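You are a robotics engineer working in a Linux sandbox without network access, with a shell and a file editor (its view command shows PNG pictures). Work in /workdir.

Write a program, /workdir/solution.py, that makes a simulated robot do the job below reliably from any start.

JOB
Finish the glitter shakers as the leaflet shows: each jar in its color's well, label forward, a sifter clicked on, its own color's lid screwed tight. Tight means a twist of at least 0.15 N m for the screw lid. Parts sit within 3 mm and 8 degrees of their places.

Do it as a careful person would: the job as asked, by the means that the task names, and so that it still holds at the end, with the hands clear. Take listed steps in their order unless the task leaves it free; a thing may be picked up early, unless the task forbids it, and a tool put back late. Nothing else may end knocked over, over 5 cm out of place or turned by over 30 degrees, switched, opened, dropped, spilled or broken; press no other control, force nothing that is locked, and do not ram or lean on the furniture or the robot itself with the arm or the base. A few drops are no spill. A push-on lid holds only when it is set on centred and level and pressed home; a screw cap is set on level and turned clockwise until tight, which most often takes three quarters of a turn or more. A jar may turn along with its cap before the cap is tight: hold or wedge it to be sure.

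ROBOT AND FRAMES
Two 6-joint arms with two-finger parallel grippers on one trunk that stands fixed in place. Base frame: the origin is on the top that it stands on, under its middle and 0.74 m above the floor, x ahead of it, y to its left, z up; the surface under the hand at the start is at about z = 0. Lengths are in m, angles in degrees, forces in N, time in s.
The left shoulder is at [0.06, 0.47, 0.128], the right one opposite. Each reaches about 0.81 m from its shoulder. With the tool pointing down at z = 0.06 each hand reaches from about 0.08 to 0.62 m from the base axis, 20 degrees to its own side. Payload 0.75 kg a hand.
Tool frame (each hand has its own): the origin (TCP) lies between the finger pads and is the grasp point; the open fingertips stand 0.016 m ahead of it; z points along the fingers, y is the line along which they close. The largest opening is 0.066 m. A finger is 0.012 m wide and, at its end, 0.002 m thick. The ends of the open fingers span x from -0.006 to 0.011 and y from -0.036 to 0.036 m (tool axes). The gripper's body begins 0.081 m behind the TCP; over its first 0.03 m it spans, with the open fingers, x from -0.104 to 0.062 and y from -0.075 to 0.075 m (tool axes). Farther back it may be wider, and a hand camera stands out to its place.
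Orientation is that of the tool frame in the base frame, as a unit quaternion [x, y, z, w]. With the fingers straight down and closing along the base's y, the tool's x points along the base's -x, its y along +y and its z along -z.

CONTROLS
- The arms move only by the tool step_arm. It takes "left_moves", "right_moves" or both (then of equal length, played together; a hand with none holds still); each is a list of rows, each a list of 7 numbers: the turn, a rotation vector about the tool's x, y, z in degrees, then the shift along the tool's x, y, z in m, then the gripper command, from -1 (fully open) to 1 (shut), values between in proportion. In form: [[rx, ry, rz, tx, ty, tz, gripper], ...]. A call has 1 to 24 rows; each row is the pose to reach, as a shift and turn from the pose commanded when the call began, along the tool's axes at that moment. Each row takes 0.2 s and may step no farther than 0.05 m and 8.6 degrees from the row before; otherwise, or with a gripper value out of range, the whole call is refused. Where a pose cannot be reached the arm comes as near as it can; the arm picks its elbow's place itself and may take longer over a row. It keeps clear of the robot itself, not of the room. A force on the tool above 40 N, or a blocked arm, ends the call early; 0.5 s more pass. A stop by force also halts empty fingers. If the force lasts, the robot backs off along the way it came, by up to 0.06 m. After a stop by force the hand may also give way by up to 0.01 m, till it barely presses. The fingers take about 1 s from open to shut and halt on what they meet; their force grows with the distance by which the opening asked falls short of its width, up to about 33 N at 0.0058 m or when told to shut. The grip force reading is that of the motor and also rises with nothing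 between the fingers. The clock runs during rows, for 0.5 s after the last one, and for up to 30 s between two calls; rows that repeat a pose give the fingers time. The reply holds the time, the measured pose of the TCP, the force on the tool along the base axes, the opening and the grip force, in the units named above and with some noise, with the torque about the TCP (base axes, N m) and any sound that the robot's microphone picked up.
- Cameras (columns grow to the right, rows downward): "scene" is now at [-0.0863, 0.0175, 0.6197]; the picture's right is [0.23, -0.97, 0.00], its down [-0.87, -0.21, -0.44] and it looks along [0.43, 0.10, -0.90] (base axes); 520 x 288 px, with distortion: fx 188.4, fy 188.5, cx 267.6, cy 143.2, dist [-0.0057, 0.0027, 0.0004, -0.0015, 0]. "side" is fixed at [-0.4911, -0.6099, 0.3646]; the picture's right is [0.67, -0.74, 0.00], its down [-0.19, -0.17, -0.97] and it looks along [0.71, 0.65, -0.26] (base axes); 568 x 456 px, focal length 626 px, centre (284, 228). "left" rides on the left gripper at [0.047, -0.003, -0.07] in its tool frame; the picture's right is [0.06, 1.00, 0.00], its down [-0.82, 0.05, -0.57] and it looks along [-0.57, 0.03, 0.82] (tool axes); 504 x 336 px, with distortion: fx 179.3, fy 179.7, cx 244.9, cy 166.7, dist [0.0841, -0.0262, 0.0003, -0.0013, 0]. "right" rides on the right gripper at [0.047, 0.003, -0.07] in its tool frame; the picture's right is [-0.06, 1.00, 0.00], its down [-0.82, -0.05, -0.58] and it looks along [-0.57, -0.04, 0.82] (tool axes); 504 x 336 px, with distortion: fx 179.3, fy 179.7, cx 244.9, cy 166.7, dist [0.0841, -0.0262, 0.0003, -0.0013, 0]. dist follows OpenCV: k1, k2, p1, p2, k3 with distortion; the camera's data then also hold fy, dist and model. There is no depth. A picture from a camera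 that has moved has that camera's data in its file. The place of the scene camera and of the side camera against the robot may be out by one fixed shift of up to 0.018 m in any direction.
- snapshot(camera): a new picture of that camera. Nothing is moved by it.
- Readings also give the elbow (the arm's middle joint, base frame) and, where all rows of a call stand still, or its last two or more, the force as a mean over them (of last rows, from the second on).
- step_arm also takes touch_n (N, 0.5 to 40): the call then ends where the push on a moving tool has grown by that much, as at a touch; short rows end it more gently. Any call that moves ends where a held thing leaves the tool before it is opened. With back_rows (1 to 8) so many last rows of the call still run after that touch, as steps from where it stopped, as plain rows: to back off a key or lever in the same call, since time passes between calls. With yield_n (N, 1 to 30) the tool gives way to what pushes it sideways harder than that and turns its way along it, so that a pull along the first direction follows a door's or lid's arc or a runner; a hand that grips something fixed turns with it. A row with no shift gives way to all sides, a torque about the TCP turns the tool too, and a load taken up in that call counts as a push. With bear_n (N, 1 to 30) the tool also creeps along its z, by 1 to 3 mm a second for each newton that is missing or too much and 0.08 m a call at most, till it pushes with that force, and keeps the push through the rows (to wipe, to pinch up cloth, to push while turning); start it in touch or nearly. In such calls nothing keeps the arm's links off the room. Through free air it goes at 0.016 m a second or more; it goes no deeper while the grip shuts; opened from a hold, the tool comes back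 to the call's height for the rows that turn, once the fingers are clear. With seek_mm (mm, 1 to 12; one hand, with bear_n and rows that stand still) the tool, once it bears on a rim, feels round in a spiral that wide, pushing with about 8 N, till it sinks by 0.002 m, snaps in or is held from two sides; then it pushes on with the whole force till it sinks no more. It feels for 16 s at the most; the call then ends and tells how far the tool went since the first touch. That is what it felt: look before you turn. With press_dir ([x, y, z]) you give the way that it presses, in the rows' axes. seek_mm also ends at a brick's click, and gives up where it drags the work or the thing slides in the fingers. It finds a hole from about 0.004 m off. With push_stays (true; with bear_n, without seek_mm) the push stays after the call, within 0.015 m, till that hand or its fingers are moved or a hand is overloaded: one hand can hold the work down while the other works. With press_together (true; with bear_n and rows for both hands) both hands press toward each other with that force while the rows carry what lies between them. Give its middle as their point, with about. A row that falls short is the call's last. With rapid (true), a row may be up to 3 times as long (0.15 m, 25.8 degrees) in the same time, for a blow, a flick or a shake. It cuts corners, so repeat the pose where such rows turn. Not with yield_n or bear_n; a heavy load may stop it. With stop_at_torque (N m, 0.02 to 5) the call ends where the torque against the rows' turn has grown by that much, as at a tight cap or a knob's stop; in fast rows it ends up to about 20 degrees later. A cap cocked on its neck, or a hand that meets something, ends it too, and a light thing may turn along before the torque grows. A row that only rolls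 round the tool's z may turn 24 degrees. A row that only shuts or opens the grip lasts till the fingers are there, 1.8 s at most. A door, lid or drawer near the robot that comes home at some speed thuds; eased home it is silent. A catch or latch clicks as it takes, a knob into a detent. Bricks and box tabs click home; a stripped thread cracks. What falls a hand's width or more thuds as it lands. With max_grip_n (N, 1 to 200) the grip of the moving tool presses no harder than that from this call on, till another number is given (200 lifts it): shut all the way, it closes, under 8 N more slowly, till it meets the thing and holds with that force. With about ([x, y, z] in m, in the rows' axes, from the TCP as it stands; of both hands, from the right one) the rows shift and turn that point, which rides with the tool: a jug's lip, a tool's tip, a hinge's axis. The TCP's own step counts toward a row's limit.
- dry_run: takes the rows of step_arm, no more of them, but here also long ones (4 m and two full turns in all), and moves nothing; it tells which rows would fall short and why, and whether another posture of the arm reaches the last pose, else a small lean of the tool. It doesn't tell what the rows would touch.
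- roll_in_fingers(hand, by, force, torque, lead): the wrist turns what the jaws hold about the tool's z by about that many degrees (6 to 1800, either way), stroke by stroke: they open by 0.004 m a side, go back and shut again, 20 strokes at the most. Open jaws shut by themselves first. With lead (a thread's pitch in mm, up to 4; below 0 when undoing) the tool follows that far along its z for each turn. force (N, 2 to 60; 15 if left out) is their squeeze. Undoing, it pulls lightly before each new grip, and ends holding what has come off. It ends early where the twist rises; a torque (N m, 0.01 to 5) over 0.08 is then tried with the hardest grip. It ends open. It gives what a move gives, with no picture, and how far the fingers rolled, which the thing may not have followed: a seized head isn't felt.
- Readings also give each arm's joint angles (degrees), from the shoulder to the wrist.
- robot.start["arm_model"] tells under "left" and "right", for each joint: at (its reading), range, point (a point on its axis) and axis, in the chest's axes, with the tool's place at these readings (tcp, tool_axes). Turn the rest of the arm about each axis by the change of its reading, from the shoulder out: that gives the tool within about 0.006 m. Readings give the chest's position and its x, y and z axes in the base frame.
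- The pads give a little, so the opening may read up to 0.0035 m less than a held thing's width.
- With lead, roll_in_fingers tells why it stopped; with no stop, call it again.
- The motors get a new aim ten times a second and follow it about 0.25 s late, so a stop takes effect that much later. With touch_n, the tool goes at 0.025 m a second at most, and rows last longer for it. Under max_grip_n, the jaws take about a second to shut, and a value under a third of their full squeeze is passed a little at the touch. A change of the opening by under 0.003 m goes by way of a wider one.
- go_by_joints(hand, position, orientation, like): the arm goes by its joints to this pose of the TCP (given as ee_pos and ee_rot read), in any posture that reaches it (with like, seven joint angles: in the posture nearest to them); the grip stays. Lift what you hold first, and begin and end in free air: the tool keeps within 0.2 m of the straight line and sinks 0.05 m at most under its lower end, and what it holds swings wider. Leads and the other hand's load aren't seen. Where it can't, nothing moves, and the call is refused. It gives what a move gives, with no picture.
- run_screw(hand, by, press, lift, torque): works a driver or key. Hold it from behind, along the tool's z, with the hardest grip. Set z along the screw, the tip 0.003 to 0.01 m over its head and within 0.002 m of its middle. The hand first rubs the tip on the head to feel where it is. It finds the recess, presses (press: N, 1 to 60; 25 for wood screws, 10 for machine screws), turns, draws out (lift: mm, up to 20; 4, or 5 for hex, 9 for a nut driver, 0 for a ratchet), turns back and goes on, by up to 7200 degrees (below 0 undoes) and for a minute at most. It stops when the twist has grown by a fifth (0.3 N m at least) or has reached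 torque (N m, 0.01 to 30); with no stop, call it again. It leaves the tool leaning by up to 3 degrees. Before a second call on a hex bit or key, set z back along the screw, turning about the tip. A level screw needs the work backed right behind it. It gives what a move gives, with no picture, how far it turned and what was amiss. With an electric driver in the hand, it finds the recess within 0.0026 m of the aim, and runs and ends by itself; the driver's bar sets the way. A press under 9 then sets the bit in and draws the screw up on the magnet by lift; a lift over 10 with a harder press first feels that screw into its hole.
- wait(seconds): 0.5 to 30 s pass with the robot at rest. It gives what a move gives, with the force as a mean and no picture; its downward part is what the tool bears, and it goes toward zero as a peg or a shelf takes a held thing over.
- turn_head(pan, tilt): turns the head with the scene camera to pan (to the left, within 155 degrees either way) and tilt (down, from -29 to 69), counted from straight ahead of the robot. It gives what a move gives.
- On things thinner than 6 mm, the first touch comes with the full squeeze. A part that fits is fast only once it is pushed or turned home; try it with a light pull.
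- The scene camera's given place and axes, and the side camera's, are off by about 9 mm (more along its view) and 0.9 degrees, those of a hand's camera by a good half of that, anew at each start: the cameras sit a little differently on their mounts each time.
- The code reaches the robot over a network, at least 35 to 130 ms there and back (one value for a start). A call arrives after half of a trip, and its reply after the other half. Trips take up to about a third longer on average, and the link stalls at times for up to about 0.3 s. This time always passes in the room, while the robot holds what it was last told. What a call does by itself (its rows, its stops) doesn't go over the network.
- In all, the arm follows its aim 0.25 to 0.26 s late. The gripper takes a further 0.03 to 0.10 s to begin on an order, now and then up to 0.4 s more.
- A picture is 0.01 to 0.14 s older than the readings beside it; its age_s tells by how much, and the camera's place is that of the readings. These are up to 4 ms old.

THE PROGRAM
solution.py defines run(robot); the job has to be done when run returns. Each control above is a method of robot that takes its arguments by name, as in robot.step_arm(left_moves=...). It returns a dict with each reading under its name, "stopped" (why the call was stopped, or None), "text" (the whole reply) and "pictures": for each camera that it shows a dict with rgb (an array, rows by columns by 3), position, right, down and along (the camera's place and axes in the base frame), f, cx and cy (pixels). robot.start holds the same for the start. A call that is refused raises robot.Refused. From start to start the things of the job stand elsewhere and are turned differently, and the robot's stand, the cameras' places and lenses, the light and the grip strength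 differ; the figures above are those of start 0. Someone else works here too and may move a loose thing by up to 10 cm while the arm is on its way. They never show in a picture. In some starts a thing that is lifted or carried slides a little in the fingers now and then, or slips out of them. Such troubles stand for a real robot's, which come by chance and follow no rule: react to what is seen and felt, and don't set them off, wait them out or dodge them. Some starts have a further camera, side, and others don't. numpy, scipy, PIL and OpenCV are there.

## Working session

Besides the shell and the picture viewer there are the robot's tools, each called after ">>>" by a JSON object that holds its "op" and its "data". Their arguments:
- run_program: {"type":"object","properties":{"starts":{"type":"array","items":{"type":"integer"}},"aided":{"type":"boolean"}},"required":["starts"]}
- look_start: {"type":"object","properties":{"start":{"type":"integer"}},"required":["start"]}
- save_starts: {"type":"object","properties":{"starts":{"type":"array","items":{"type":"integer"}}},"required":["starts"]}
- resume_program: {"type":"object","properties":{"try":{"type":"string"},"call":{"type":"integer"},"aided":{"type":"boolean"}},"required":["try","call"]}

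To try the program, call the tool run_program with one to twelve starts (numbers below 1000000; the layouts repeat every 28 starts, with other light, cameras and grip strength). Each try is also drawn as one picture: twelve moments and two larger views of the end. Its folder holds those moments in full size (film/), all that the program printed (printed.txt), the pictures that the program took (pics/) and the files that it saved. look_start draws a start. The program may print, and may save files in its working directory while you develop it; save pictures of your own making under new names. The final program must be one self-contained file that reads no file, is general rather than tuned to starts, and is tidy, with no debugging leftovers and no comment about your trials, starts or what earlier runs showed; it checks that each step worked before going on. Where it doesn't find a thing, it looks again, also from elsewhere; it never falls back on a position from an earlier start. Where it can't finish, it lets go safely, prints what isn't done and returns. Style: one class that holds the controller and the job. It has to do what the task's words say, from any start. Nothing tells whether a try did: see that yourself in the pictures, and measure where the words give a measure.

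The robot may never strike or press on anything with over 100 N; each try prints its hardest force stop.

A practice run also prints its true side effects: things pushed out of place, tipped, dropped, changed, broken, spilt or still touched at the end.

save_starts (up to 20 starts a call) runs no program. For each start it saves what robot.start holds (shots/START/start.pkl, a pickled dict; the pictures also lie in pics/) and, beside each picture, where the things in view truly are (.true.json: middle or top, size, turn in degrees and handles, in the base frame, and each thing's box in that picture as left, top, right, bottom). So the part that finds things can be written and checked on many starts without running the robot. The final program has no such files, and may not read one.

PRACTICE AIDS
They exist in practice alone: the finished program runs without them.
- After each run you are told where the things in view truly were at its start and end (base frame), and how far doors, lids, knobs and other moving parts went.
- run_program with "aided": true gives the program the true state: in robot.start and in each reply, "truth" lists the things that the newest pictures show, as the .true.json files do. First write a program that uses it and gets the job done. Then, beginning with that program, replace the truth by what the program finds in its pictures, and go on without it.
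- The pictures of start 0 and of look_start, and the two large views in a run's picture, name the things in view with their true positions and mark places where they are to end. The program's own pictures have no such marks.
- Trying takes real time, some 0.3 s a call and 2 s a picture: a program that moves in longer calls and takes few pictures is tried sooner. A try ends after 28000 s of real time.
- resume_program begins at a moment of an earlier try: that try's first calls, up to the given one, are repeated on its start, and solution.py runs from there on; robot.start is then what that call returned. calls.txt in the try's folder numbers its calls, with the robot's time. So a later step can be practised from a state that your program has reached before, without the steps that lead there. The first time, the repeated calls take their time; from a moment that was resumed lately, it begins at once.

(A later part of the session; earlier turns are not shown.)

```bash
cd /workdir && cat parts/p5_survey.py parts/p6_plan.py
```

```text
    # -- Finding the things --------------------------------------------------------------------

    def survey(self):
        """Look the table over, calibrate the robot on the furniture, and find the parts."""
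        for hand in HANDS:
            self.glide(hand, *station(hand, *PARKED, 0.25))
        views = [self.find_furniture()]
        for hand in HANDS:
            sweep = self.sweep(hand, 0.22)
            self.calibrate(hand, sweep)
            views += sweep
        self.aim_views(views)
        self.face_caddy(views)
        self.set_place(self.of_kind("leaflet")[0], *find_leaflet(views[0]))
        self.sight_all(views, self.things, 0.008)
        self.heaps = find_heaps(views[0], self.screens(views[0]) + [footprint(tray) for tray in self.of_kind("tray")])
        self.find_parts(views, TABLE, [UPRIGHT])

    def overview(self, pan=0, tilt=62):
        self.use(None)
        self.call("turn_head", pan=pan, tilt=tilt)
        return self.picture("scene")

    def sweep(self, hand, height):
        poses = [station(hand, *stop, height) for stop in SWEEP]
        return [self.view_from(hand, pose) for pose in poses if self.clearance(hand, *pose, OPEN) > 0.01]

    def view_from(self, hand, pose):
        self.travel(hand, *pose)
        return self.picture(hand)

    def find_furniture(self):
        """Find the caddy, the trays and the leaflet with the head's camera; gives the view that shows them."""
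        for pan, tilt in ((0, 62), (15, 55), (-15, 55), (0, 48)):
            view, self.things = self.overview(pan, tilt), []
            for kind, half in (("caddy", CADDY[:2]), ("tray", TRAYS[0]), ("tray", TRAYS[1])):
                place, yaw, merit = find_level(view, Record(kind=kind, half=half), np.arange(-180, 0, 3) * DEG,
                                               TABLE.mean(0), (TABLE[1] - TABLE[0]) / 2, map(footprint, self.things))
                if merit > 0.4:
                    self.add_thing(kind, place, yaw, half=half)
            if len(self.things) == 3:
                break
        if not self.of_kind("caddy"):
            raise Trouble("the caddy is nowhere to be seen")
        self.caddy = self.of_kind("caddy")[0]
        self.sight_all([view], self.things)
        self.add_thing("leaflet", *find_leaflet(view))
        return view

    def best_views(self, views, things):
        pairs = [(view, thing) for view in views for thing in things]
        return sorted(pairs, key=lambda pair: -self.visible_outline(*pair)[1] * sharpness(pair[0], pair[1].place))

    def fit_afar(self, view, thing, reach, turns):
        """As fit, for the caddy or a tray that may lie far from where it is expected."""
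        found = Record(**vars(thing))
        found.place, found.yaw, _ = find_level(view, thing, thing.yaw + turns * DEG, thing.place[:2], reach)
        edges, share = self.visible_outline(view, found, [thing, *self.of_kind(*KINDS)])
        if share < 0.3:
            return None
        fit = fit_outline(view, edges, found.place, axes_of(found), [0.01] * 3 + [3 * DEG] * 3, (8, 6, 4, 3, 2, 1.5, 1.5))
        return fit if fit.share > 0.7 else None

    def calibrate(self, hand, views):
        """Find an arm's errors from how the furniture and its own fingers lie in its views."""
        found = 0
        for view, thing in self.best_views(views, self.of_kind("caddy", "tray"))[:10]:
            self.aim_views([view])
            fit = self.fit_afar(view, thing, 0.03 if found else 0.07, np.arange(-12, 13, 2))
            if fit:
                self.keep_sighting(view, thing.mark, fit)
                self.adjust(4)
                found += 1
        self.aim_views(views)
        self.sight_fingers(hand, views)
        self.adjust()

    def side_tint(self, view, thing, axes, middle, half_width, half_height):
        """How much a view counts for a patch that faces along -y of these axes, and the patch's tint."""
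        x, z = np.meshgrid(np.linspace(-half_width, half_width, 11), np.linspace(-half_height, half_height, 7))
        points = thing.place + (middle + np.stack([x, 0 * x, z], -1).reshape(-1, 3)) @ axes.T
        ray, pixels = points.mean(0) - view.place, project(view, points)
        facing = ray @ axes[:, 1] / norm(ray)
        seen = in_picture(view, pixels) & (facing > 0.17)
        if seen.mean() > 0.7:
            seen &= ~hidden(view.place, points, self.screens(view, [thing]))
        if seen.mean() < 0.7:
            return 0, np.zeros(2)
        size = norm(ray) / view.focal[0] / np.sqrt(facing)
        return np.clip((0.0042 - size) / 0.0015, 0, 1), np.median(tint(sample(view.smooth, pixels[seen])), 0)

    def face_caddy(self, views):
        """Turn the caddy's frame so that its -y side is the one with stickers, which are bluer than wood."""
        evidence = 0
        for view in views:
            for sign, axes in ((1, axes_of(self.caddy)), (-1, turn(2, self.caddy.yaw + np.pi))):
                for index in (1, 2, 3):
                    middle = well_offset(index) + [0, -CADDY[1], CADDY[2] / 2]
                    weight, colour = self.side_tint(view, self.caddy, axes, middle, 0.012, 0.006)
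                    evidence += sign * weight * (0.25 - (colour - view.cast) @ [1, -1])
        if evidence < -0.3:
            self.set_place(self.caddy, self.caddy.place, self.caddy.yaw + np.pi)

    def print_contrast(self, view, jar, axes):
        """How much darker than the gaps between them the lines of a label are on a jar's -y side."""
        x, z = np.broadcast_arrays(np.linspace(-0.009, 0.009, 19), np.add.outer(PRINT_HEIGHTS, np.arange(-5, 6) / 2000)[..., None])
        points = jar.place + np.stack([x, 0 * x - JAR_HALF, z], -1) @ axes.T
        level = np.log(sample(view.smooth, project(view, points)).mean((2, 3)) + 12)
        darker = (level[:-2:2] + level[2::2]) / 2 - level[1::2]
        return np.minimum(darker[0], darker[1] + darker[2]).max()

    def read_label(self, view, jar):
        """Add what a view says on which side of a jar bears the label. On white, only print proves it."""
        way = np.array(LABEL_TINT[jar.colour])
        for side in range(4):
            axes = turn(2, jar.yaw + side * np.pi / 2)
            upper, label = self.side_tint(view, jar, axes, [0, -JAR_HALF, 0.05], 0.011, 0.007)
            lower, plain = self.side_tint(view, jar, axes, [0, -JAR_HALF, 0.0175], 0.011, 0.0065)
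            evidence = np.clip((label - plain) @ way / (way @ way) - 0.45, -0.45, 0.45)
            if jar.colour == "white":
                evidence = min(evidence, 20 * max(self.print_contrast(view, jar, axes) - 0.015, 0))
            jar.label[side] += min(upper, lower) * evidence

    def label_turn(self, jar):
        """How far round from a jar's -y side its label is, or None while that is in doubt."""
        second, best = np.sort(jar.label)[-2:]
        return jar.label.argmax() * np.pi / 2 if best - second > 0.35 and best > -0.2 else None

    def examine(self, views, part, but=()):
        """Move a part to where it fits the views best nearby, and note how well it fits and is seen."""
        weights = [sharpness(view, middle_of(part)) for view in views]
        views = [(view, weight) for view, weight in zip(views, weights) if weight > 0.3 * np.sort(weights)[-4:].mean()]
        coarse = np.arange(-10, 11, 10) if part.tip == ON_SIDE else np.arange(-45, 45, 9) if part.kind == "jar" else [0]
        for step, turns in ((0.002, coarse), (0.0007, [-4, 0, 4] if len(coarse) > 1 else [0])):
            shifts, fits = step * level_grid([-2, -2], [3, 3], 1).reshape(-1, 3), []
            for yaw in part.yaw + np.array(turns) * DEG:
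                trial = resting(part.kind, part.tip, self.floor_under(middle_of(part)), yaw)
                total, weights = np.zeros(len(shifts)), 0
                for view, weight in views:
                    edges, share = self.visible_outline(view, trial, but)
                    if share > 0.35:
                        total += weight * share * agreement(view, edges, trial.place + shifts, axes_of(trial), 0)
                        weights += weight * share
                fits.append((total.max() / (weights + 0.15), weights, trial.place + shifts[total.argmax()], yaw))
            merit, part.seen, part.place, part.yaw = max(fits, key=lambda fit: fit[0])
        part.merit = merit / LEAST_MERIT[part.kind]
        return part

    def colour_costs(self, views, part):
        """How far a part's tint is from that of each colour."""
        middle = part.place + UP * HEIGHT[part.kind] if part.tip == UPRIGHT else middle_of(part)
        points = middle + level_grid([-0.009] * 2, [0.01] * 2, 0.003).reshape(-1, 3)
        total, weights = np.zeros(2), 1e-6
        for view in views:
            pixels = project(view, points)
            if in_picture(view, pixels).all() and not hidden(view.place, points, self.screens(view, [part])).any():
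                colours = sample(view.smooth, pixels)
                weight = sharpness(view, middle) * (0.1 if np.median(colours.max(1)) > 250 else 1)
                total, weights = total + weight * (np.median(tint(colours), 0) - view.cast), weights + weight
        return norm(total / weights - [TINT[colour] for colour in COLOURS]) ** 2

    def room_for(self, part):
        solids = self.obstacles(self.of_kind("tray"))
        return distance_to(solids, middle_of(part)) > (0.003 if part.tip == ON_SIDE else 0.012)

    def find_parts(self, views, region, tips):
        """Add the missing parts that these views show in a region of the table."""
        grid, screens = level_grid(*region, 0.002), self.obstacles(self.of_kind("tray"))
        missing = {kind: 4 - len(self.of_kind(kind)) for kind in KINDS}
        trials = [resting(kind, tip, spot, yaw) for kind in KINDS for tip in tips if missing[kind]
                  for spot, yaw in likely_places(views, grid, kind, tip, screens, 2 * missing[kind] + 3)]
        trials = [self.examine(views, trial) for trial in trials if self.room_for(trial)]
        found = []
        for trial in sorted(trials, key=lambda trial: -trial.merit):
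            if trial.merit > 1 and len(self.of_kind(trial.kind)) < 4 and self.room_for(trial):
                found.append(self.add_thing(trial.kind, trial.place, trial.yaw, trial.tip))
        self.sight_all(views, found)
        for kind in ("jar", "lid"):
            parts = [part for part in found if part.kind == kind]
            free = [k for k, colour in enumerate(COLOURS) if all(part.colour != colour for part in self.of_kind(kind))]
            costs = np.array([self.colour_costs(views, part)[free] for part in parts]).reshape(len(parts), len(free))
            for row, column in zip(*linear_sum_assignment(costs)):
                parts[row].colour = COLOURS[free[column]]
        for jar in self.of_kind("jar"):
            if jar.tip == UPRIGHT and any(jar is part for part in found):
                for view in views:
                    self.read_label(view, jar)

    # -- Planning ------------------------------------------------------------------------------

    def within_reach(self, hand, places, axes):
        """Whether the joints' ranges allow these poses, and the robot's guard round the arm's own base."""
        joints = self.joints_for(hand, places, axes)
        place, tool = forward(joints)[:2]
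        body = (place - 0.12 * tool[..., 2]) * [1, 1, 0]
        guard = 0.146 + 0.045 * np.abs((tool[..., 1] * body).sum(-1)) / norm(body)
        return ((joints > JOINT_LOW) & (joints < JOINT_HIGH)).all(-1) & ((norm(body) > guard) | (places[..., 2] > 0.12))

    def clearance(self, hand, places, axes, gap, but=(), load=None):
        """The room left round the hand, its forearm and a load (kind, hold) at each pose; -1 if out of reach."""
        balls = hand_balls(gap)
        if load:
            carried, (place, frame) = part_balls(load[0]), load[1]
            balls = np.vstack([balls, np.c_[carried[:, :3] @ frame.T + place, carried[:, 3]]])
        points = places[..., None, :] + balls[:, :3] @ transposed(axes)
        room = (distance_to(near(self.obstacles(but), points, 0.07), points) - balls[:, 3]).min(-1)
        bulk = balls[:, 2] < -0.04
        room = np.minimum(room, (points[..., bulk, 2] - balls[bulk, 3]).min(-1))
        joints = self.true_arm(hand, self.joints_for(hand, places, axes))[2]
        forearm = np.stack([joints[..., 2, :] * share + joints[..., 4, :] * (1 - share) for share in (0.2, 0.4, 0.6)], -2)
        room = np.minimum(room, distance_to(robot_solids()[:2], forearm).min(-1) - 0.04)
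        return np.where(self.within_reach(hand, places, axes), np.minimum(room, 0.025), -1)

    def column(self, hand, places, axes, rises, gap, but, load=None):
        """The least room on the way straight up from each of these poses."""
        ways = places[..., None, :] + np.array(rises)[:, None] * UP
        return self.clearance(hand, ways, np.repeat(axes[..., None, :, :], len(rises), -3), gap, but, load).min(-1)

    def comfort(self, hand, places, axes):
        """A small bonus for poses with the wrist near its middle and the arm neither folded nor stretched."""
        joints = self.joints_for(hand, places, axes)
        radius = norm((places - SHOULDER[hand])[..., :2])
        return (-0.001 * ((joints[..., [3, 5]] / np.pi) ** 2) @ [8, 1]
                - 0.02 * np.maximum(np.abs(radius - 0.36) - 0.14, 0))

    def raised(self, hand, place, axes, height, radius=1.0):
        """That pose, at least that high, and drawn in to a radius round the shoulder and into reach."""
        out = (place - SHOULDER[hand]) * [1, 1, 0]
        radii = np.maximum(min(norm(out), radius), 0.2 if height > place[2] + 0.08 else 0) - np.arange(70) * 0.004
        places = SHOULDER[hand] * [1, 1, 0] + out / norm(out) * radii[:, None] + UP * max(place[2], height)
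        return places[np.argmax(self.within_reach(hand, places, axes))], axes

    def find_way(self, hand, start, goal):
        """Of a few ways over the things, the lowest that leaves room; by how much it falls short; its least room."""
        arm, best = self.arms[hand], None
        for radius in (1.0, 0.42, 0.3):
            for height in (0, 0.07, 0.1, 0.13, 0.16, 0.2, 0.24, 0.3):
                stops = [start, self.raised(hand, *start, height), self.raised(hand, *start, height, radius),
                         self.raised(hand, *goal, height, radius), self.raised(hand, *goal, height), goal]
                legs = [route(a, b, SHOULDER[hand], 0.012) for a, b in zip(stops, stops[1:])]
                places, axes = (np.vstack([start[k][None]] + [leg[k] for leg in legs]) for k in (0, 1))
                room = self.clearance(hand, places, axes, self.gap(hand), load=arm.load and (arm.load.kind, arm.hold))
                if arm.load:
                    middles = places + apply(axes, arm.hold[0] + arm.hold[1][:, 2] * HEIGHT[arm.load.kind] / 2)
                    room = np.minimum(room, middles[:, 2] - max(HEIGHT[arm.load.kind], WIDTH[arm.load.kind]) / 2 + 0.01)
                swept = np.cumsum(np.r_[0, norm(np.diff(places[:, :2], axis=0)) + 0.05 * norm(np.diff(axes[..., 0], axis=0))])
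                needed = np.minimum(room[0] + 0.25 * swept, room[-1] + 0.25 * (swept[-1] - swept))
                lack = (np.minimum(needed - 0.002, 0.022) - room).max()
                if best is None or lack < best[1]:
                    best = stops, lack, room.min()
                if lack <= 0:
                    return best
        return best

    def travel(self, hand, place, axes):
        """Take the tool to a pose by a way that keeps it and its load clear of everything."""
        self.use(hand)
        stops, lack, room = self.find_way(hand, self.pose(hand), (place, axes))
        if lack > 0.003 and room < 0.004:
            raise Trouble(f"the {hand} hand finds no clear way")
        places, frames = [], []
        for a, b in zip(stops, stops[1:]):
            if norm(a[0] - b[0]) + norm(a[1] - b[1]).max() > 1e-4:
                leg = route(a, b, SHOULDER[hand], 0.035)
                places += [*leg[0], b[0]]
                frames += [*leg[1], b[1]]
        if places:
            self.drive(hand, np.array(places[:-1]), np.array(frames[:-1]))

    def use(self, hand):
        """Make a hand, or none, the working one; the other swings out to its own side."""
        if self.working not in (None, hand):
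            self.travel(self.working, *station(self.working, *PARKED, 0.25))
        self.working = hand

    def grip_pose(self, grip, part):
        return tool_for(grip.hold, part.place, upright(part.yaw + grip.turn, part.tip))

    def grip_room(self, hand, part, places, axes, gap):
        """The room that the fingers have on their way down to a part and while they shut."""
        return np.minimum(self.column(hand, places, axes, [0, 0.01, 0.025, HOVER[part.kind]], gap, [part]),
                          self.clearance(hand, places, axes, WIDTH[part.kind], [part]))

    def grips(self, hand, part, pitches):
        """The ways in which a hand can take a part, best first. Pitches count from the part's own axis."""
        count = 1 if part.tip == ON_SIDE else 4 if part.kind == "jar" else 24
        turns, found = np.arange(count) * 2 * np.pi / count, []
        for pitch, facing, height in product(pitches, (0, np.pi) if count == 1 else (0,), GRIP_HEIGHTS[part.kind]):
            level = height + 0.005 * abs(np.sin(pitch * DEG))
            hold = hold_for(part.kind, downward(facing, pitch * DEG), level if abs(pitch) < 90 else HEIGHT[part.kind] - level)
            places, axes = tool_for(hold, part.place, upright(part.yaw + turns, part.tip))
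            if not self.within_reach(hand, places, axes).any():
                continue
            merit = self.comfort(hand, places, axes) - 0.0001 * abs(pitch) - 1.2 * (height - GRIP_HEIGHTS[part.kind][0])
            for closing, spoilt in part.spoilt:
                merit -= 0.008 * (axes[:, :, 1] @ closing) ** 8 * (1 if spoilt == height else 0.3)
            for spare in (0.018, 0.008):
                room = self.grip_room(hand, part, places, axes, WIDTH[part.kind] + spare)
                found += [Record(hand=hand, hold=hold, height=height, turn=turns[k], gap=WIDTH[part.kind] + spare,
                                 merit=merit[k] + min(room[k], 0.008) + 0.3 * spare) for k in np.flatnonzero(room > 0.0005)]
        return sorted(found, key=lambda grip: -grip.merit)

    def fitting(self, hand, part, hold, index, yaws):
        """The best of these yaws for a part so held to be put home at that well, and its merit (below 0 if none)."""
        places, axes = tool_for(hold, self.seat_of(part.kind, index), upright(yaws))
        stack = [part] + [thing for thing in self.things if thing.seat == index]
        room = self.column(hand, places, axes, [0, 0.02, 0.05], WIDTH[part.kind] + 0.009, stack)
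        peeks = self.within_reach(hand, places + apply(axes, PEEK[part.kind]), axes)
        merit = np.where(room > 0.001, 0.01 + 0.005 * peeks + np.minimum(room, 0.012) + self.comfort(hand, places, axes), -1)
        return yaws[merit.argmax()], merit.max()

    def home_yaws(self, part, turn=0.0):
        """The yaws at which a part, its frame turned by that much, may be put home."""
        if part.kind != "jar":
            return np.arange(24) * np.pi / 12
        return np.array([self.caddy.yaw - (self.label_turn(part) or 0) + turn])

    def direct_grip(self, part, index):
        """The best grip with which one hand can both take a part and put it home, if there is one."""
        best = None
        for hand in HANDS:
            for grip in self.grips(hand, part, [0])[:8 if part.kind == "jar" else 1]:
                merit = self.fitting(hand, part, grip.hold, index, self.home_yaws(part, grip.turn))[1]
                grip.merit += merit
                if merit > 0 and (best is None or grip.merit > best.merit):
                    best = grip
        return best

    def stopover(self, hand, part, hold, index):
        """The part as it could be stood on a free spot: a quarter turn more upright, or in reach of its well."""
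        tip = max(part.tip - 1, UPRIGHT)
        plain = hold_for(part.kind, downward(0), GRIP_HEIGHTS[part.kind][0])
        yaws = self.caddy.yaw + np.arange(24) * np.pi / 12
        takers = [taker for taker in HANDS if self.fitting(taker, part, plain, index, yaws[::6])[1] > 0]
        spots = level_grid([0.06, -0.45], [0.5, 0.45], 0.015).reshape(-1, 3)
        free = distance_to(self.obstacles([part]) + [footprint(tray) for tray in self.of_kind("tray")], spots + UP * 0.005)
        strain = {name: np.maximum(np.abs(norm((spots - SHOULDER[name])[:, :2]) - 0.37) - 0.12, 0) for name in HANDS}
        merit = np.minimum(free, 0.07) - 0.05 * norm(spots - part.place) - 0.5 * strain[hand]
        if part.tip == UPRIGHT and takers:
            merit -= 0.5 * np.min([strain[taker] for taker in takers], axis=0)
        for spot in spots[np.argsort(-np.where(free > 0.035, merit, -9))[:60]]:
            frames = upright(yaws, tip)
            feet = spot + UP * (WIDTH if tip == ON_SIDE else HEIGHT)[part.kind] / 2 - frames[..., 2] * HEIGHT[part.kind] / 2
            places, axes = tool_for(hold, feet, frames)
            room = self.column(hand, places, axes, [0, 0.02, 0.05], WIDTH[part.kind] + 0.012, [part], (part.kind, hold))
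            best = np.argmax(np.minimum(room, 0.015) + self.comfort(hand, places, axes))
            stood = Record(**{**vars(part), "place": feet[best], "yaw": yaws[best], "tip": tip, "spoilt": []})
            if room[best] > 0.003 and (part.tip != UPRIGHT or self.onward_grip(part, stood, index)):
                return stood
        return None

    def onward_grip(self, part, stood, index):
        """A direct grip for a part once it stands elsewhere."""
        things, self.things = self.things, [stood if thing is part else thing for thing in self.things]
        grip, self.things = self.direct_grip(stood, index), things
        return grip

    def stopover_grip(self, part, index):
        """The best grip with which a part can be taken to a stopover, if there is one."""
        grips = [grip for hand in HANDS for grip in self.grips(hand, part, PITCHES[part.tip])[:4]]
        grips.sort(key=lambda grip: -grip.merit)
        return next((grip for grip in grips if self.stopover(grip.hand, part, grip.hold, index)), None)
```

```bash
cd /workdir && sed -n 1,112p parts/p4_core.py; cat parts/p7_look.py
```

```text
# ---------------------------------------------------------------------------------------------


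class Trouble(Exception):
    """A step didn't work out; spot tells where a new look may help."""

    def __init__(self, reason, spot=None):
        super().__init__(reason)
        self.spot = spot


class Refusal(Trouble):
    """The robot turned a call down, and nothing moved."""


class ShakerJob:
    """The controller of the two arms and the job that they do."""

    def __init__(self, robot):
        self.robot = robot
        self.state = robot.start
        self.sounds = ""
        self.errors = np.zeros(40)
        self.marks, self.sightings, self.things, self.heaps = [], [], [], []
        self.caddy = None
        self.working = None
        self.errand = None
        self.tries = Counter()
        self.searches = 0
        self.arms = {}
        for hand in HANDS:
            place, axes = self.read_pose(hand)
            camera = make_view(hand, robot.start["pictures"][hand])
            self.arms[hand] = Record(
                mount=(axes.T @ (camera.place - place), axes.T @ camera.axes), aim=None, way=np.zeros(6),
                trim=np.zeros((2, 6)), grip=-1.0, load=None, hold=None, pressed=False, balked=False, fingers_known=False)

    # -- What the robot reads, and what that means in truth ------------------------------------

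    def call(self, control, **arguments):
        try:
            reply = getattr(self.robot, control)(**arguments)
        except self.robot.Refused as refusal:
            raise Refusal(f"{control} was refused: {refusal}") from refusal
        if "left_ee_pos" in reply:
            self.state = reply
            self.sounds += "".join(row for row in reply["text"].splitlines() if row.startswith("heard"))
        return reply

    def read_pose(self, hand):
        return np.array(self.state[hand + "_ee_pos"]), Rotation.from_quat(self.state[hand + "_ee_rot"]).as_matrix()

    def read_joints(self, hand):
        place, axes = self.read_pose(hand)
        return inverse(place - SHOULDER[hand], axes)

    def gap(self, hand):
        return self.state[hand + "_finger_gap"]

    def true_arm(self, hand, joints):
        """As forward, but in the base frame and with the arm's errors allowed for."""
        errors = self.errors[ERRORS_OF[hand]]
        place, axes, points, lines = forward(joints + joint_errors(joints, errors))
        base = SHOULDER[hand] + errors[8:11]
        return place + base, axes, points + base, lines

    def pose(self, hand):
        return self.true_arm(hand, self.read_joints(hand))[:2]

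    def load_pose(self, hand):
        (place, axes), hold = self.pose(hand), self.arms[hand].hold
        return place + axes @ hold[0], axes @ hold[1]

    def joints_for(self, hand, place, axes):
        """What the joints read when the tool truly has that pose."""
        errors = self.errors[ERRORS_OF[hand]]
        joints = inverse(place - SHOULDER[hand] - errors[8:11], axes)
        return joints - joint_errors(joints, errors)

    def camera_on(self, hand, place, axes):
        errors, mount = self.errors[ERRORS_OF[hand]], self.arms[hand].mount
        return place + apply(axes, mount[0] + errors[11:14]), axes @ rotation(errors[14:17]) @ mount[1]

    def camera_of(self, name, reading):
        """A camera's true pose, and how it shifts and turns with each of its errors."""
        if name == "scene":
            errors = self.errors[ERRORS_OF[name]]
            place, axes = reading
            return place + axes @ errors[:3], axes @ rotation(errors[3:]), np.kron(np.eye(2), axes)
        tool_place, tool, points, lines = self.true_arm(name, reading)
        place, axes = self.camera_on(name, tool_place, tool)
        joints = np.vstack([np.cross(lines, place - points).T, lines.T])
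        return place, axes, np.c_[joints, joints[:, 1:3] * levers(reading), np.eye(6)[:, :3], np.kron(np.eye(2), tool)]

    # -- The model of the table ----------------------------------------------------------------

    def add_thing(self, kind, place, yaw, tip=UPRIGHT, half=None):
        thing = Record(kind=kind, colour=None, half=half, seat=None, home=False, label=np.zeros(4), inspected=False,
                       spoilt=[], missed=0, turned=0.0)
        self.things.append(thing)
        self.set_place(thing, place, yaw, tip)
        return thing

    def set_place(self, thing, place, yaw, tip=UPRIGHT, doubt=0.02):
        """A thing rests somewhere anew: earlier sightings of it go on serving the calibration only."""
        thing.place, thing.yaw, thing.tip = np.array(place, float), yaw, tip
        thing.mark = len(self.marks)
        level, spin = (0.001, 2.5 * DEG) if thing.kind in KINDS else (0.0002, 0.15 * DEG)
        self.marks.append(Record(guess=np.r_[place, yaw], value=np.r_[place, yaw], tip=tip, spin=spin,
                                 doubt=np.array([doubt, doubt, level, 10 * doubt])))

    def loosen(self, thing, doubt):

    # -- Looking closely, and looking again ----------------------------------------------------

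    def locate(self, view, thing, reach):
        """Fix anew where a thing is, from a close view; False if that doesn't show it within reach."""
        fit = self.fit(view, thing, reach)
        if not fit or fit.merit < 0.58:
            return False
        doubt = 0.0015 + norm((fit.place - thing.place)[:2])
        self.keep_sighting(view, thing.mark, fit)
        self.adjust()
        self.loosen(thing, doubt)
        self.keep_sighting(view, thing.mark, fit)
        self.adjust()
        self.aim_views([view])
        return True

    def miss(self, thing):
        """A thing isn't where it should be. A part that keeps missing from its seat is searched for elsewhere."""
        thing.missed += 1
        if thing.seat is not None and thing.missed > 2:
            self.forget(thing)
        raise Trouble(f"the {thing.kind} isn't where it was", thing.place)

    def see_load(self, view):
        """Measure how the carried part lies in the fingers, along which it may have slid."""
        arm, (place, axes) = self.arms[view.name], view.tool
        local = Record(**{**vars(view), "place": (view.place - place) @ axes, "axes": axes.T @ view.axes})
        foot, frame = arm.hold
        shape = Record(kind=arm.load.kind, tip=ON_SIDE)
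        edges = outline(shape, (local.place - foot) @ frame)
        depths = np.arange(-4, min(1000 * HEIGHT[shape.kind], 28))
        slides = np.array(list(product(np.arange(-4, 5), np.arange(-2, 3) * 0.7, depths))) / 1000
        foot = foot + slides[np.argmax(agreement(local, edges, foot + slides, frame, 1.0) - norm(slides * [25, 25, 5]))]
        edges = outline(shape, (local.place - foot) @ frame)
        edges = edges[in_picture(local, drawn(local, edges, foot, frame)[1])]
        if len(edges) > 14:
            fit = fit_outline(local, edges, foot, frame, [0.0015, 0.0005, 0.003, 1e-4, 1e-4, 1e-4])
            if fit.share > 0.45:
                arm.hold = fit.place, frame

    def look_for_label(self, jar):
        """Look at a jar's sides until it is clear which one bears the label."""
        jar.inspected = True
        yaws = jar.yaw + np.pi / 2 + np.tile(np.arange(12) * np.pi / 6, 2)
        places = jar.place + UP * 0.135 - heading(yaws) * np.repeat([0.1, 0.05], 12)[:, None]
        poses = [(hand, place, axes) for hand in HANDS for place, axes in zip(places, downward(yaws))
                 if self.clearance(hand, place, axes, self.gap(hand)) > 0.015]
        outward = heading(jar.yaw + np.arange(-1, 3) * np.pi / 2)
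        patches = jar.place + outward * JAR_HALF + UP * np.array([0.0175, 0.05])[:, None, None]

        def gain(pose):
            eye = self.camera_on(*pose)[0]
            facing = ((eye - patches[1]) * outward).sum(1) / norm(eye - patches[1])
            seen = ~hidden(eye, patches, self.obstacles([jar, *self.of_kind("tray")])).any(0)
            doubtful = jar.label > jar.label.max() - 0.36
            return np.clip(facing - 0.2, 0, 0.2) @ (seen & doubtful) - 0.05 * norm(pose[1] - self.pose(pose[0])[0])

        for _ in range(4):
            poses.sort(key=gain)
            if self.label_turn(jar) is not None or not poses or gain(poses[-1]) < 0:
                break
            hand, *pose = poses.pop()
            view = self.view_from(hand, pose)
            if not self.locate(view, jar, 0.012):
                self.miss(jar)
            self.read_label(view, jar)

    def look_round(self, spot):
        """Look at the table round a spot from several sides and bring the model up to date."""
        hand = min(HANDS, key=lambda hand: (not self.arms[hand].load, norm(spot - SHOULDER[hand])))
        arm, out = self.arms[hand], spot - SHOULDER[hand]
        inward, radius = -SIDE[hand] * bearing(out) / DEG, norm(out[:2])
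        poses = [station(hand, inward + aside, np.clip(radius + farther, 0.2, 0.44), wrist, 0.19)
                 for aside, farther, wrist in ((0, 0.05, 160), (-8, 0, 90), (0, -0.05, 0), (8, 0, -90))]
        views = [self.view_from(hand, pose) for pose in poses
                 if self.clearance(hand, *pose, OPEN, load=arm.load and (arm.load.kind, arm.hold)) > 0.01]
        self.take_stock(views, np.clip(spot[:2] + np.array([[-0.2], [0.2]]), *TABLE))

    def search(self):
        """Look the whole table over again, from another height each time."""
        self.searches += 1
        views = [self.overview()]
        for hand in HANDS:
            views += self.sweep(hand, (0.22, 0.18, 0.15)[self.searches % 3])
        self.take_stock(views, TABLE)

    def take_stock(self, views, region):
        """Check the model against new views: what has moved is found again, what has gone is forgotten."""
        if not views:
            return
        for thing in self.of_kind("caddy", "tray"):
            self.check_furniture([view for view, _ in self.best_views(views, [thing])[:2]], thing)
        for part in self.loose_parts():
            trial = self.examine(views, Record(**vars(part)), [part])
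            if trial.seen > 0.5 and trial.merit < 0.9:
                self.forget(part)
            elif trial.merit > 1:
                self.set_place(part, trial.place, part.yaw + wrap(trial.yaw - part.yaw, np.pi / 2), part.tip, 0.005)
        self.sight_all(views, self.loose_parts())
        self.find_parts(views, region, [UPRIGHT, ON_SIDE])

    def check_furniture(self, views, thing):
        """Find the caddy or a tray again; what sits in the caddy goes with it."""
        views = [view for view in views if self.visible_outline(view, thing)[1] > 0.15]
        if not any(self.locate(view, thing, 0.01) for view in views):
            for fit in filter(None, (self.fit_afar(view, thing, 0.12, np.arange(-40, 41, 2)) for view in views)):
                self.set_place(thing, fit.place * [1, 1, 0], bearing(fit.axes[:, 0]), doubt=0.005)
        if thing is self.caddy:
            for part in [part for kind in KINDS for part in self.of_kind(kind) if part.seat is not None]:
                self.set_place(part, self.seat_of(part.kind, part.seat), self.home_yaws(part)[0], doubt=0.002)
```

```bash
cd /workdir && cat parts/p8_steps.py parts/p9_job.py
```

```text
    # -- Handling the parts --------------------------------------------------------------------

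    def lower(self, hand, place, axes, heights):
        """Bring the tool down to these heights over a pose until it is held up; gives its height then."""
        for height in heights:
            self.reach(hand, place + UP * height, axes, free=False)
            left = self.pose(hand)[0][2] - place[2]
            if left > height + 0.004:
                break
        return left

    def shut_on(self, hand, kind):
        """Shut the fingers; True if they then hold something of that kind's width."""
        self.relax(hand)
        self.set_gap(hand, 0)
        return -0.003 < self.gap(hand) - GRIPPED[kind] < 0.0015

    def approach(self, part, grip):
        """Bring the open fingers round a part; False if a close look shows that this grip no longer suits."""
        hand, hover = grip.hand, HOVER[part.kind]
        self.set_gap(hand, grip.gap)
        place, axes = self.grip_pose(grip, part)
        view = self.view_from(hand, (place + UP * hover, axes))
        if not self.locate(view, part, 0.016):
            part.spoilt.append((axes[:, 1], grip.height))
            self.miss(part)
        for thing in self.of_kind("tray") + self.loose_parts():
            if thing is not part and distance_to(solids_of(thing), middle_of(part)) < 0.04:
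                self.locate(view, thing, 0.005)
        place, axes = self.grip_pose(grip, part)
        if self.grip_room(hand, part, place, axes, grip.gap) < 0:
            return False
        self.settle(hand, place + UP * hover * 0.8, axes, within=0.001)
        part.spoilt.append((axes[:, 1], grip.height))
        if self.lower(hand, place, axes, [hover * 0.35, 0.001]) > 0.0045:
            raise Trouble(f"the fingers met something on their way down to the {part.kind}", part.place)
        self.settle(hand, place, axes, within=0.0005)
        return True

    def take(self, part, grip):
        """Pick a part up."""
        hand, arm = grip.hand, self.arms[grip.hand]
        if not self.approach(part, grip):
            return
        here, frame = self.pose(hand)
        if not self.shut_on(hand, part.kind):
            self.set_gap(hand, grip.gap)
            raise Trouble(f"the fingers didn't get a good hold of the {part.kind}", part.place)
        arm.load, arm.hold = part, ((part.place - here) @ frame * [1, 0, 1], grip.hold[1])
        arm.pressed = arm.balked = False
        part.label, part.spoilt = np.roll(part.label, -round(grip.turn / (np.pi / 2))), []
        self.rise(hand, 0.015)

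    def release(self, hand, place, yaw, tip=UPRIGHT, seat=None):
        arm, part = self.arms[hand], self.arms[hand].load
        self.relax(hand)
        arm.load, part.seat, part.inspected, part.missed = None, seat, False, 0
        self.set_place(part, place, yaw, tip, 0.003)
        self.set_gap(hand, WIDTH[part.kind] + 0.009)

    def stand(self, hand, stood):
        """Set the carried part down as planned. Held up early at a second spot too, it has slid in the fingers."""
        arm = self.arms[hand]
        self.see_load(self.view_from(hand, tool_for(arm.hold, stood.place + UP * 0.035, axes_of(stood))))
        heights = [0.026, 0.018, 0.01, 0.004, -0.002]
        if self.lower(hand, *tool_for(arm.hold, stood.place, axes_of(stood)), heights) > 0.005 and not arm.balked:
            arm.balked = True
            self.heaps.append(cylinder(middle_of(stood) * [1, 1, 0], 0.02, 0.02))
            raise Trouble(f"something is in the way of the {stood.kind}", stood.place)
        self.release(hand, stood.place, stood.yaw, stood.tip)
        self.rise(hand, HOVER[stood.kind])

    def line_up(self, hand, index, yaw):
        """Look at the carried part and at its well, jar or sifter; gives the tool's pose where they meet."""
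        arm, part = self.arms[hand], self.arms[hand].load
        under = self.caddy if part.kind == "jar" else self.seated(KINDS[KINDS.index(part.kind) - 1], index)
        place, axes = tool_for(arm.hold, self.seat_of(part.kind, index), upright(yaw))
        view = self.view_from(hand, self.raised(hand, place + axes @ PEEK[part.kind], axes, 0))
        self.see_load(view)
        if not self.locate(view, under, 0.005):
            self.check_furniture([view], self.caddy)
            if not self.locate(view, under, 0.012):
                self.miss(under)
        if part.kind == "jar":
            return tool_for(arm.hold, self.seat_of("jar", index) + UP * WELL_DEPTH, upright(self.home_yaws(part)[0]))
        return tool_for(arm.hold, under.place + UP * HEIGHT[under.kind], upright(yaw))

    def engage(self, hand, index, yaw):
        """Lower the carried part a little way into or over its seat, feeling round if it stands on the rim."""
        arm = self.arms[hand]
        place, axes = self.line_up(hand, index, yaw)
        self.travel(hand, place + UP * 0.018, axes)
        self.reach(hand, place + UP * 0.011, axes)
        arm.pressed, self.sounds = True, ""
        for spot in place + PROBES @ axes.T:
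            self.settle(hand, spot + UP * 0.005, axes, arm.hold[0], 0.0005)
            if all(self.lower(hand, spot, axes, [-depth]) < 0.0025 - depth for depth in (0.003, 0.006)):
                return spot, axes
            self.reach(hand, spot + UP * 0.007, axes, free=False)
        raise Trouble(f"the {arm.load.kind} keeps standing on the rim of its seat", self.caddy.place)

    def insert(self, hand, index, yaw):
        """Lower the carried jar to the floor of its well."""
        jar = self.arms[hand].load
        place, axes = self.engage(hand, index, yaw)
        if self.lower(hand, place, axes, [-0.013, -0.021, -0.002 - WELL_DEPTH]) > 0.005 - WELL_DEPTH:
            raise Trouble(f"the {jar.colour} jar didn't go into its well", self.caddy.place)
        self.release(hand, self.seat_of("jar", index), self.home_yaws(jar)[0], seat=index)
        jar.home = True
        self.rise(hand, HOVER["jar"])

    def click_on(self, hand, index, yaw):
        """Press the carried sifter onto a jar until it snaps, and a little more."""
        sifter = self.arms[hand].load
        place, axes = self.engage(hand, index, yaw)
        for depth in np.arange(0.009, 0.025, 0.003):
            snapped = "snap" in self.sounds
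            left = self.lower(hand, place, axes, [-depth])
            if snapped or left + depth > 0.009:
                break
        if "snap" not in self.sounds:
            raise Trouble(f"the sifter didn't click onto the {COLOURS[index]} jar", self.caddy.place)
        self.release(hand, self.seat_of("sifter", index), yaw, seat=index)
        sifter.home = True
        self.rise(hand, HOVER["sifter"])

    def set_on(self, hand, index, yaw):
        """Set the carried lid over the sifter onto its jar's thread."""
        place, axes = self.engage(hand, index, yaw)
        if self.lower(hand, place, axes, [-0.011, -0.017]) > -0.009:
            raise Trouble(f"the {COLOURS[index]} lid didn't go onto its jar", self.caddy.place)
        self.release(hand, self.load_pose(hand)[0], yaw, seat=index)

    def roll(self, hand, angle, pace, sink=0.0, **stop):
        """Roll the wrist alone, in steps of about that pace, while the tool sinks by that much."""
        arm = self.arms[hand]
        share = np.linspace(0, 1, int(abs(angle) / pace) + 2)[1:]
        rows = np.outer(share, [0, 0, angle / DEG, 0, 0, sink, 0]) + np.eye(7)[6] * arm.grip
        place, axes = forward(arm.aim)[:2]
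        aim = inverse(place + axes[:, 2] * sink, axes @ turn(2, angle))
        arm.way[5] = np.sign(angle)
        return self.command(hand, aim, "step_arm", **{hand + "_moves": rows.tolist()}, **stop)

    def wrist_range(self, hand, lid):
        """How far the wrist can roll back and on from where it is, with the fingers round a lid."""
        place, axes = self.pose(hand)
        now = self.read_joints(hand)[5]
        stack = [thing for thing in self.things if thing.seat == lid.seat]
        ends = []
        for end in (JOINT_LOW[5] + 3 * DEG, JOINT_HIGH[5] - 3 * DEG):
            angles = np.linspace(0, end - now, 30)
            room = self.clearance(hand, np.tile(place, (30, 1)), axes @ turn(2, angles), WIDTH["lid"] + 0.009, stack)
            ends.append(angles[max(np.argmax(np.r_[room < min(0.005, room[0]), True]) - 1, 0)])
        return ends

    def stroke(self, hand, lid, sense):
        """Grip a lid afresh and turn it on (1) or off (-1) as far as the wrist goes; True if it resists twice running."""
        back, on = self.wrist_range(hand, lid)
        self.roll(hand, back if sense > 0 else on, 23 * DEG)
        self.settle(hand, lid.place + UP * (TIP + GRIP_HEIGHTS["lid"][0]), downward(yaw_of(self.pose(hand)[1])))
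        if not self.shut_on(hand, "lid"):
            raise Trouble(f"the fingers didn't get a good hold of the {lid.colour} lid", lid.place)
        height, left, stops = self.pose(hand)[0][2], on - back, 0
        while left > 20 * DEG and stops < 2:
            if stops or left == on - back:
                place, axes = self.pose(hand)
                self.reach(hand, place - UP * 0.003, axes, free=False)
            start, angle = self.read_joints(hand)[5], sense * left / np.ceil(left / (92 * DEG))
            stopped = self.roll(hand, angle, 4 * DEG, LEAD * angle, stop_at_torque=TIGHT * (1 if sense > 0 else 1.5))["stopped"]
            turned = abs(self.read_joints(hand)[5] - start)
            left, lid.turned = left - max(turned, 5 * DEG), lid.turned + sense * turned
            stops = 0 if not stopped else stops + 1 if turned < 15 * DEG else 1
        self.relax(hand)
        self.set_place(lid, lid.place + UP * (self.pose(hand)[0][2] - height), lid.yaw, doubt=0.002)
        self.set_gap(hand, WIDTH["lid"] + 0.009)
        return stops == 2

    def screw(self, hand, lid):
        """Screw a lid tight while the square well holds its jar. One that resists too soon is cocked and starts anew."""
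        for _ in range(8):
            if self.stroke(hand, lid, 1):
                if lid.turned > LEAST_TURN:
                    lid.home = True
                    return self.rise(hand, HOVER["lid"])
                self.stroke(hand, lid, -1)
                lid.turned = 0.0
        raise Trouble(f"the {lid.colour} lid doesn't get tight", lid.place)

    def return_to(self, lid):
        """Go on with a lid that sits on its jar but isn't tight."""
        self.tries["lid", lid.seat] += 4
        grips = [grip for hand in HANDS for grip in self.grips(hand, lid, [0])]
        grip = max(grips, key=lambda grip: grip.merit, default=None)
        if grip and self.approach(lid, grip):
            self.set_gap(grip.hand, WIDTH["lid"] + 0.009)
            self.screw(grip.hand, lid)

    # -- The job -------------------------------------------------------------------------------

    def is_home(self, kind, index):
        return any(part.seat == index and part.home for part in self.of_kind(kind))

    def is_due(self, kind, index):
        return not self.is_home(kind, index) and all(self.is_home(earlier, index) for earlier in KINDS[:KINDS.index(kind)])

    def open_tasks(self):
        """The first kind of part that is still to be put home somewhere, and at which wells."""
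        for kind in KINDS:
            wells = [index for index in range(4) if self.is_due(kind, index) and self.tries[kind, index] < 20]
            if wells:
                return kind, wells
        return None

    def fetch(self, kind, wells):
        """Get a part for one of these wells into a hand; the least troublesome goes first."""
        for lid in filter(None, (self.seated(kind, index) for index in wells)):
            return self.return_to(lid)
        choices = [(part, index) for index in wells for part in self.loose_parts()
                   if part.kind == kind and part.colour in (None, COLOURS[index])]
        if not choices:
            self.tries.update({(kind, index): 7 for index in wells})
            return self.search()
        fewest = min(len(part.spoilt) + self.tries[kind, index] // 6 for part, index in choices)
        choices = [(part, index) for part, index in choices if len(part.spoilt) + self.tries[kind, index] // 6 == fewest]
        for part, _ in choices:
            if kind == "jar" and part.tip == UPRIGHT and self.label_turn(part) is None and not part.inspected:
                return self.look_for_label(part)
        direct = [(self.direct_grip(part, index), part, index) for part, index in choices if self.is_ready(part)]
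        best = max((choice for choice in direct if choice[0]), default=None,
                   key=lambda choice: choice[0].merit + 0.01 * (choice[0].hand == self.working))
        others = ((self.stopover_grip(part, index), part, index) for part, index in choices)
        grip, part, self.errand = best or next((choice for choice in others if choice[0]), (None, *choices[0]))
        self.tries[kind, self.errand] += 1 if grip else 6
        if not grip:
            raise Trouble(f"no hand can get at the {kind}", part.place)
        self.take(part, grip)

    def is_ready(self, part):
        return part.tip == UPRIGHT and (part.kind != "jar" or self.label_turn(part) is not None)

    def deliver(self, hand, index):
        """Put the carried part home if the hand can; else, or after a vain attempt, set it down for a better grip."""
        arm, part = self.arms[hand], self.arms[hand].load
        self.tries[part.kind, index] += 1
        yaw, merit = self.fitting(hand, part, arm.hold, index, self.home_yaws(part))
        level = arm.hold[1][2, 2] < -np.cos(8 * DEG)
        if (merit < 0 or arm.pressed or not (level and self.is_ready(part) and self.is_due(part.kind, index))
                or self.tries[part.kind, index] % 7 == 0):
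            self.put_down(hand, index)
        elif part.kind == "jar":
            self.insert(hand, index, yaw)
        elif part.kind == "sifter":
            self.click_on(hand, index, yaw)
        else:
            self.set_on(hand, index, yaw)
            self.screw(hand, part)

    def put_down(self, hand, index):
        arm = self.arms[hand]
        stood = self.stopover(hand, arm.load, arm.hold, index)
        if not stood:
            raise Trouble(f"there is no room to set the {arm.load.kind} down", self.caddy.place)
        self.stand(hand, stood)

    def recover(self, trouble):
        """Get the working hand clear of what it was at, and see how things stand now."""
        hand = self.working
        if hand is None:
            return
        arm, spot = self.arms[hand], self.pose(hand)[0] if trouble.spot is None else trouble.spot
        self.call("wait", seconds=1)
        if arm.load and self.gap(hand) < GRIPPED[arm.load.kind] / 2:
            self.forget(arm.load)
            arm.load = None
        if not arm.load:
            self.relax(hand)
            self.set_gap(hand, max(self.gap(hand), 0.052))
        self.rise(hand, np.clip(0.13 - self.pose(hand)[0][2], 0.02, 0.06))
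        if not arm.load:
            self.set_gap(hand, OPEN)
        self.look_round(spot)

    def work(self):
        self.survey()
        trouble = None
        for _ in range(120):
            try:
                if trouble:
                    trouble, last = None, trouble
                    self.recover(last)
                if self.working and self.arms[self.working].load:
                    self.deliver(self.working, self.errand)
                elif self.open_tasks():
                    self.fetch(*self.open_tasks())
                else:
                    break
            except Trouble as new:
                print(f"Trying again, as {new}.")
                trouble = new

    def finish(self):
        """Leave the hands empty and clear of the work, and tell what isn't done."""
        try:
            if self.working and self.arms[self.working].load:
                self.put_down(self.working, self.errand)
            self.use(None)
        except Trouble as trouble:
            print(f"A hand isn't clear, as {trouble}.")
        undone = [f"the {COLOURS[index]} jar's {kind}" if kind != "jar" else f"the {COLOURS[index]} jar"
                  for kind in KINDS for index in range(4) if not self.is_home(kind, index)]
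        print("Not in place: " + ", ".join(undone) + "." if undone else "All four shakers are finished.")


def run(robot):
    job = ShakerJob(robot)
    try:
        job.work()
    except Trouble as trouble:
        print(f"Giving up, as {trouble}.")
    job.finish()
```

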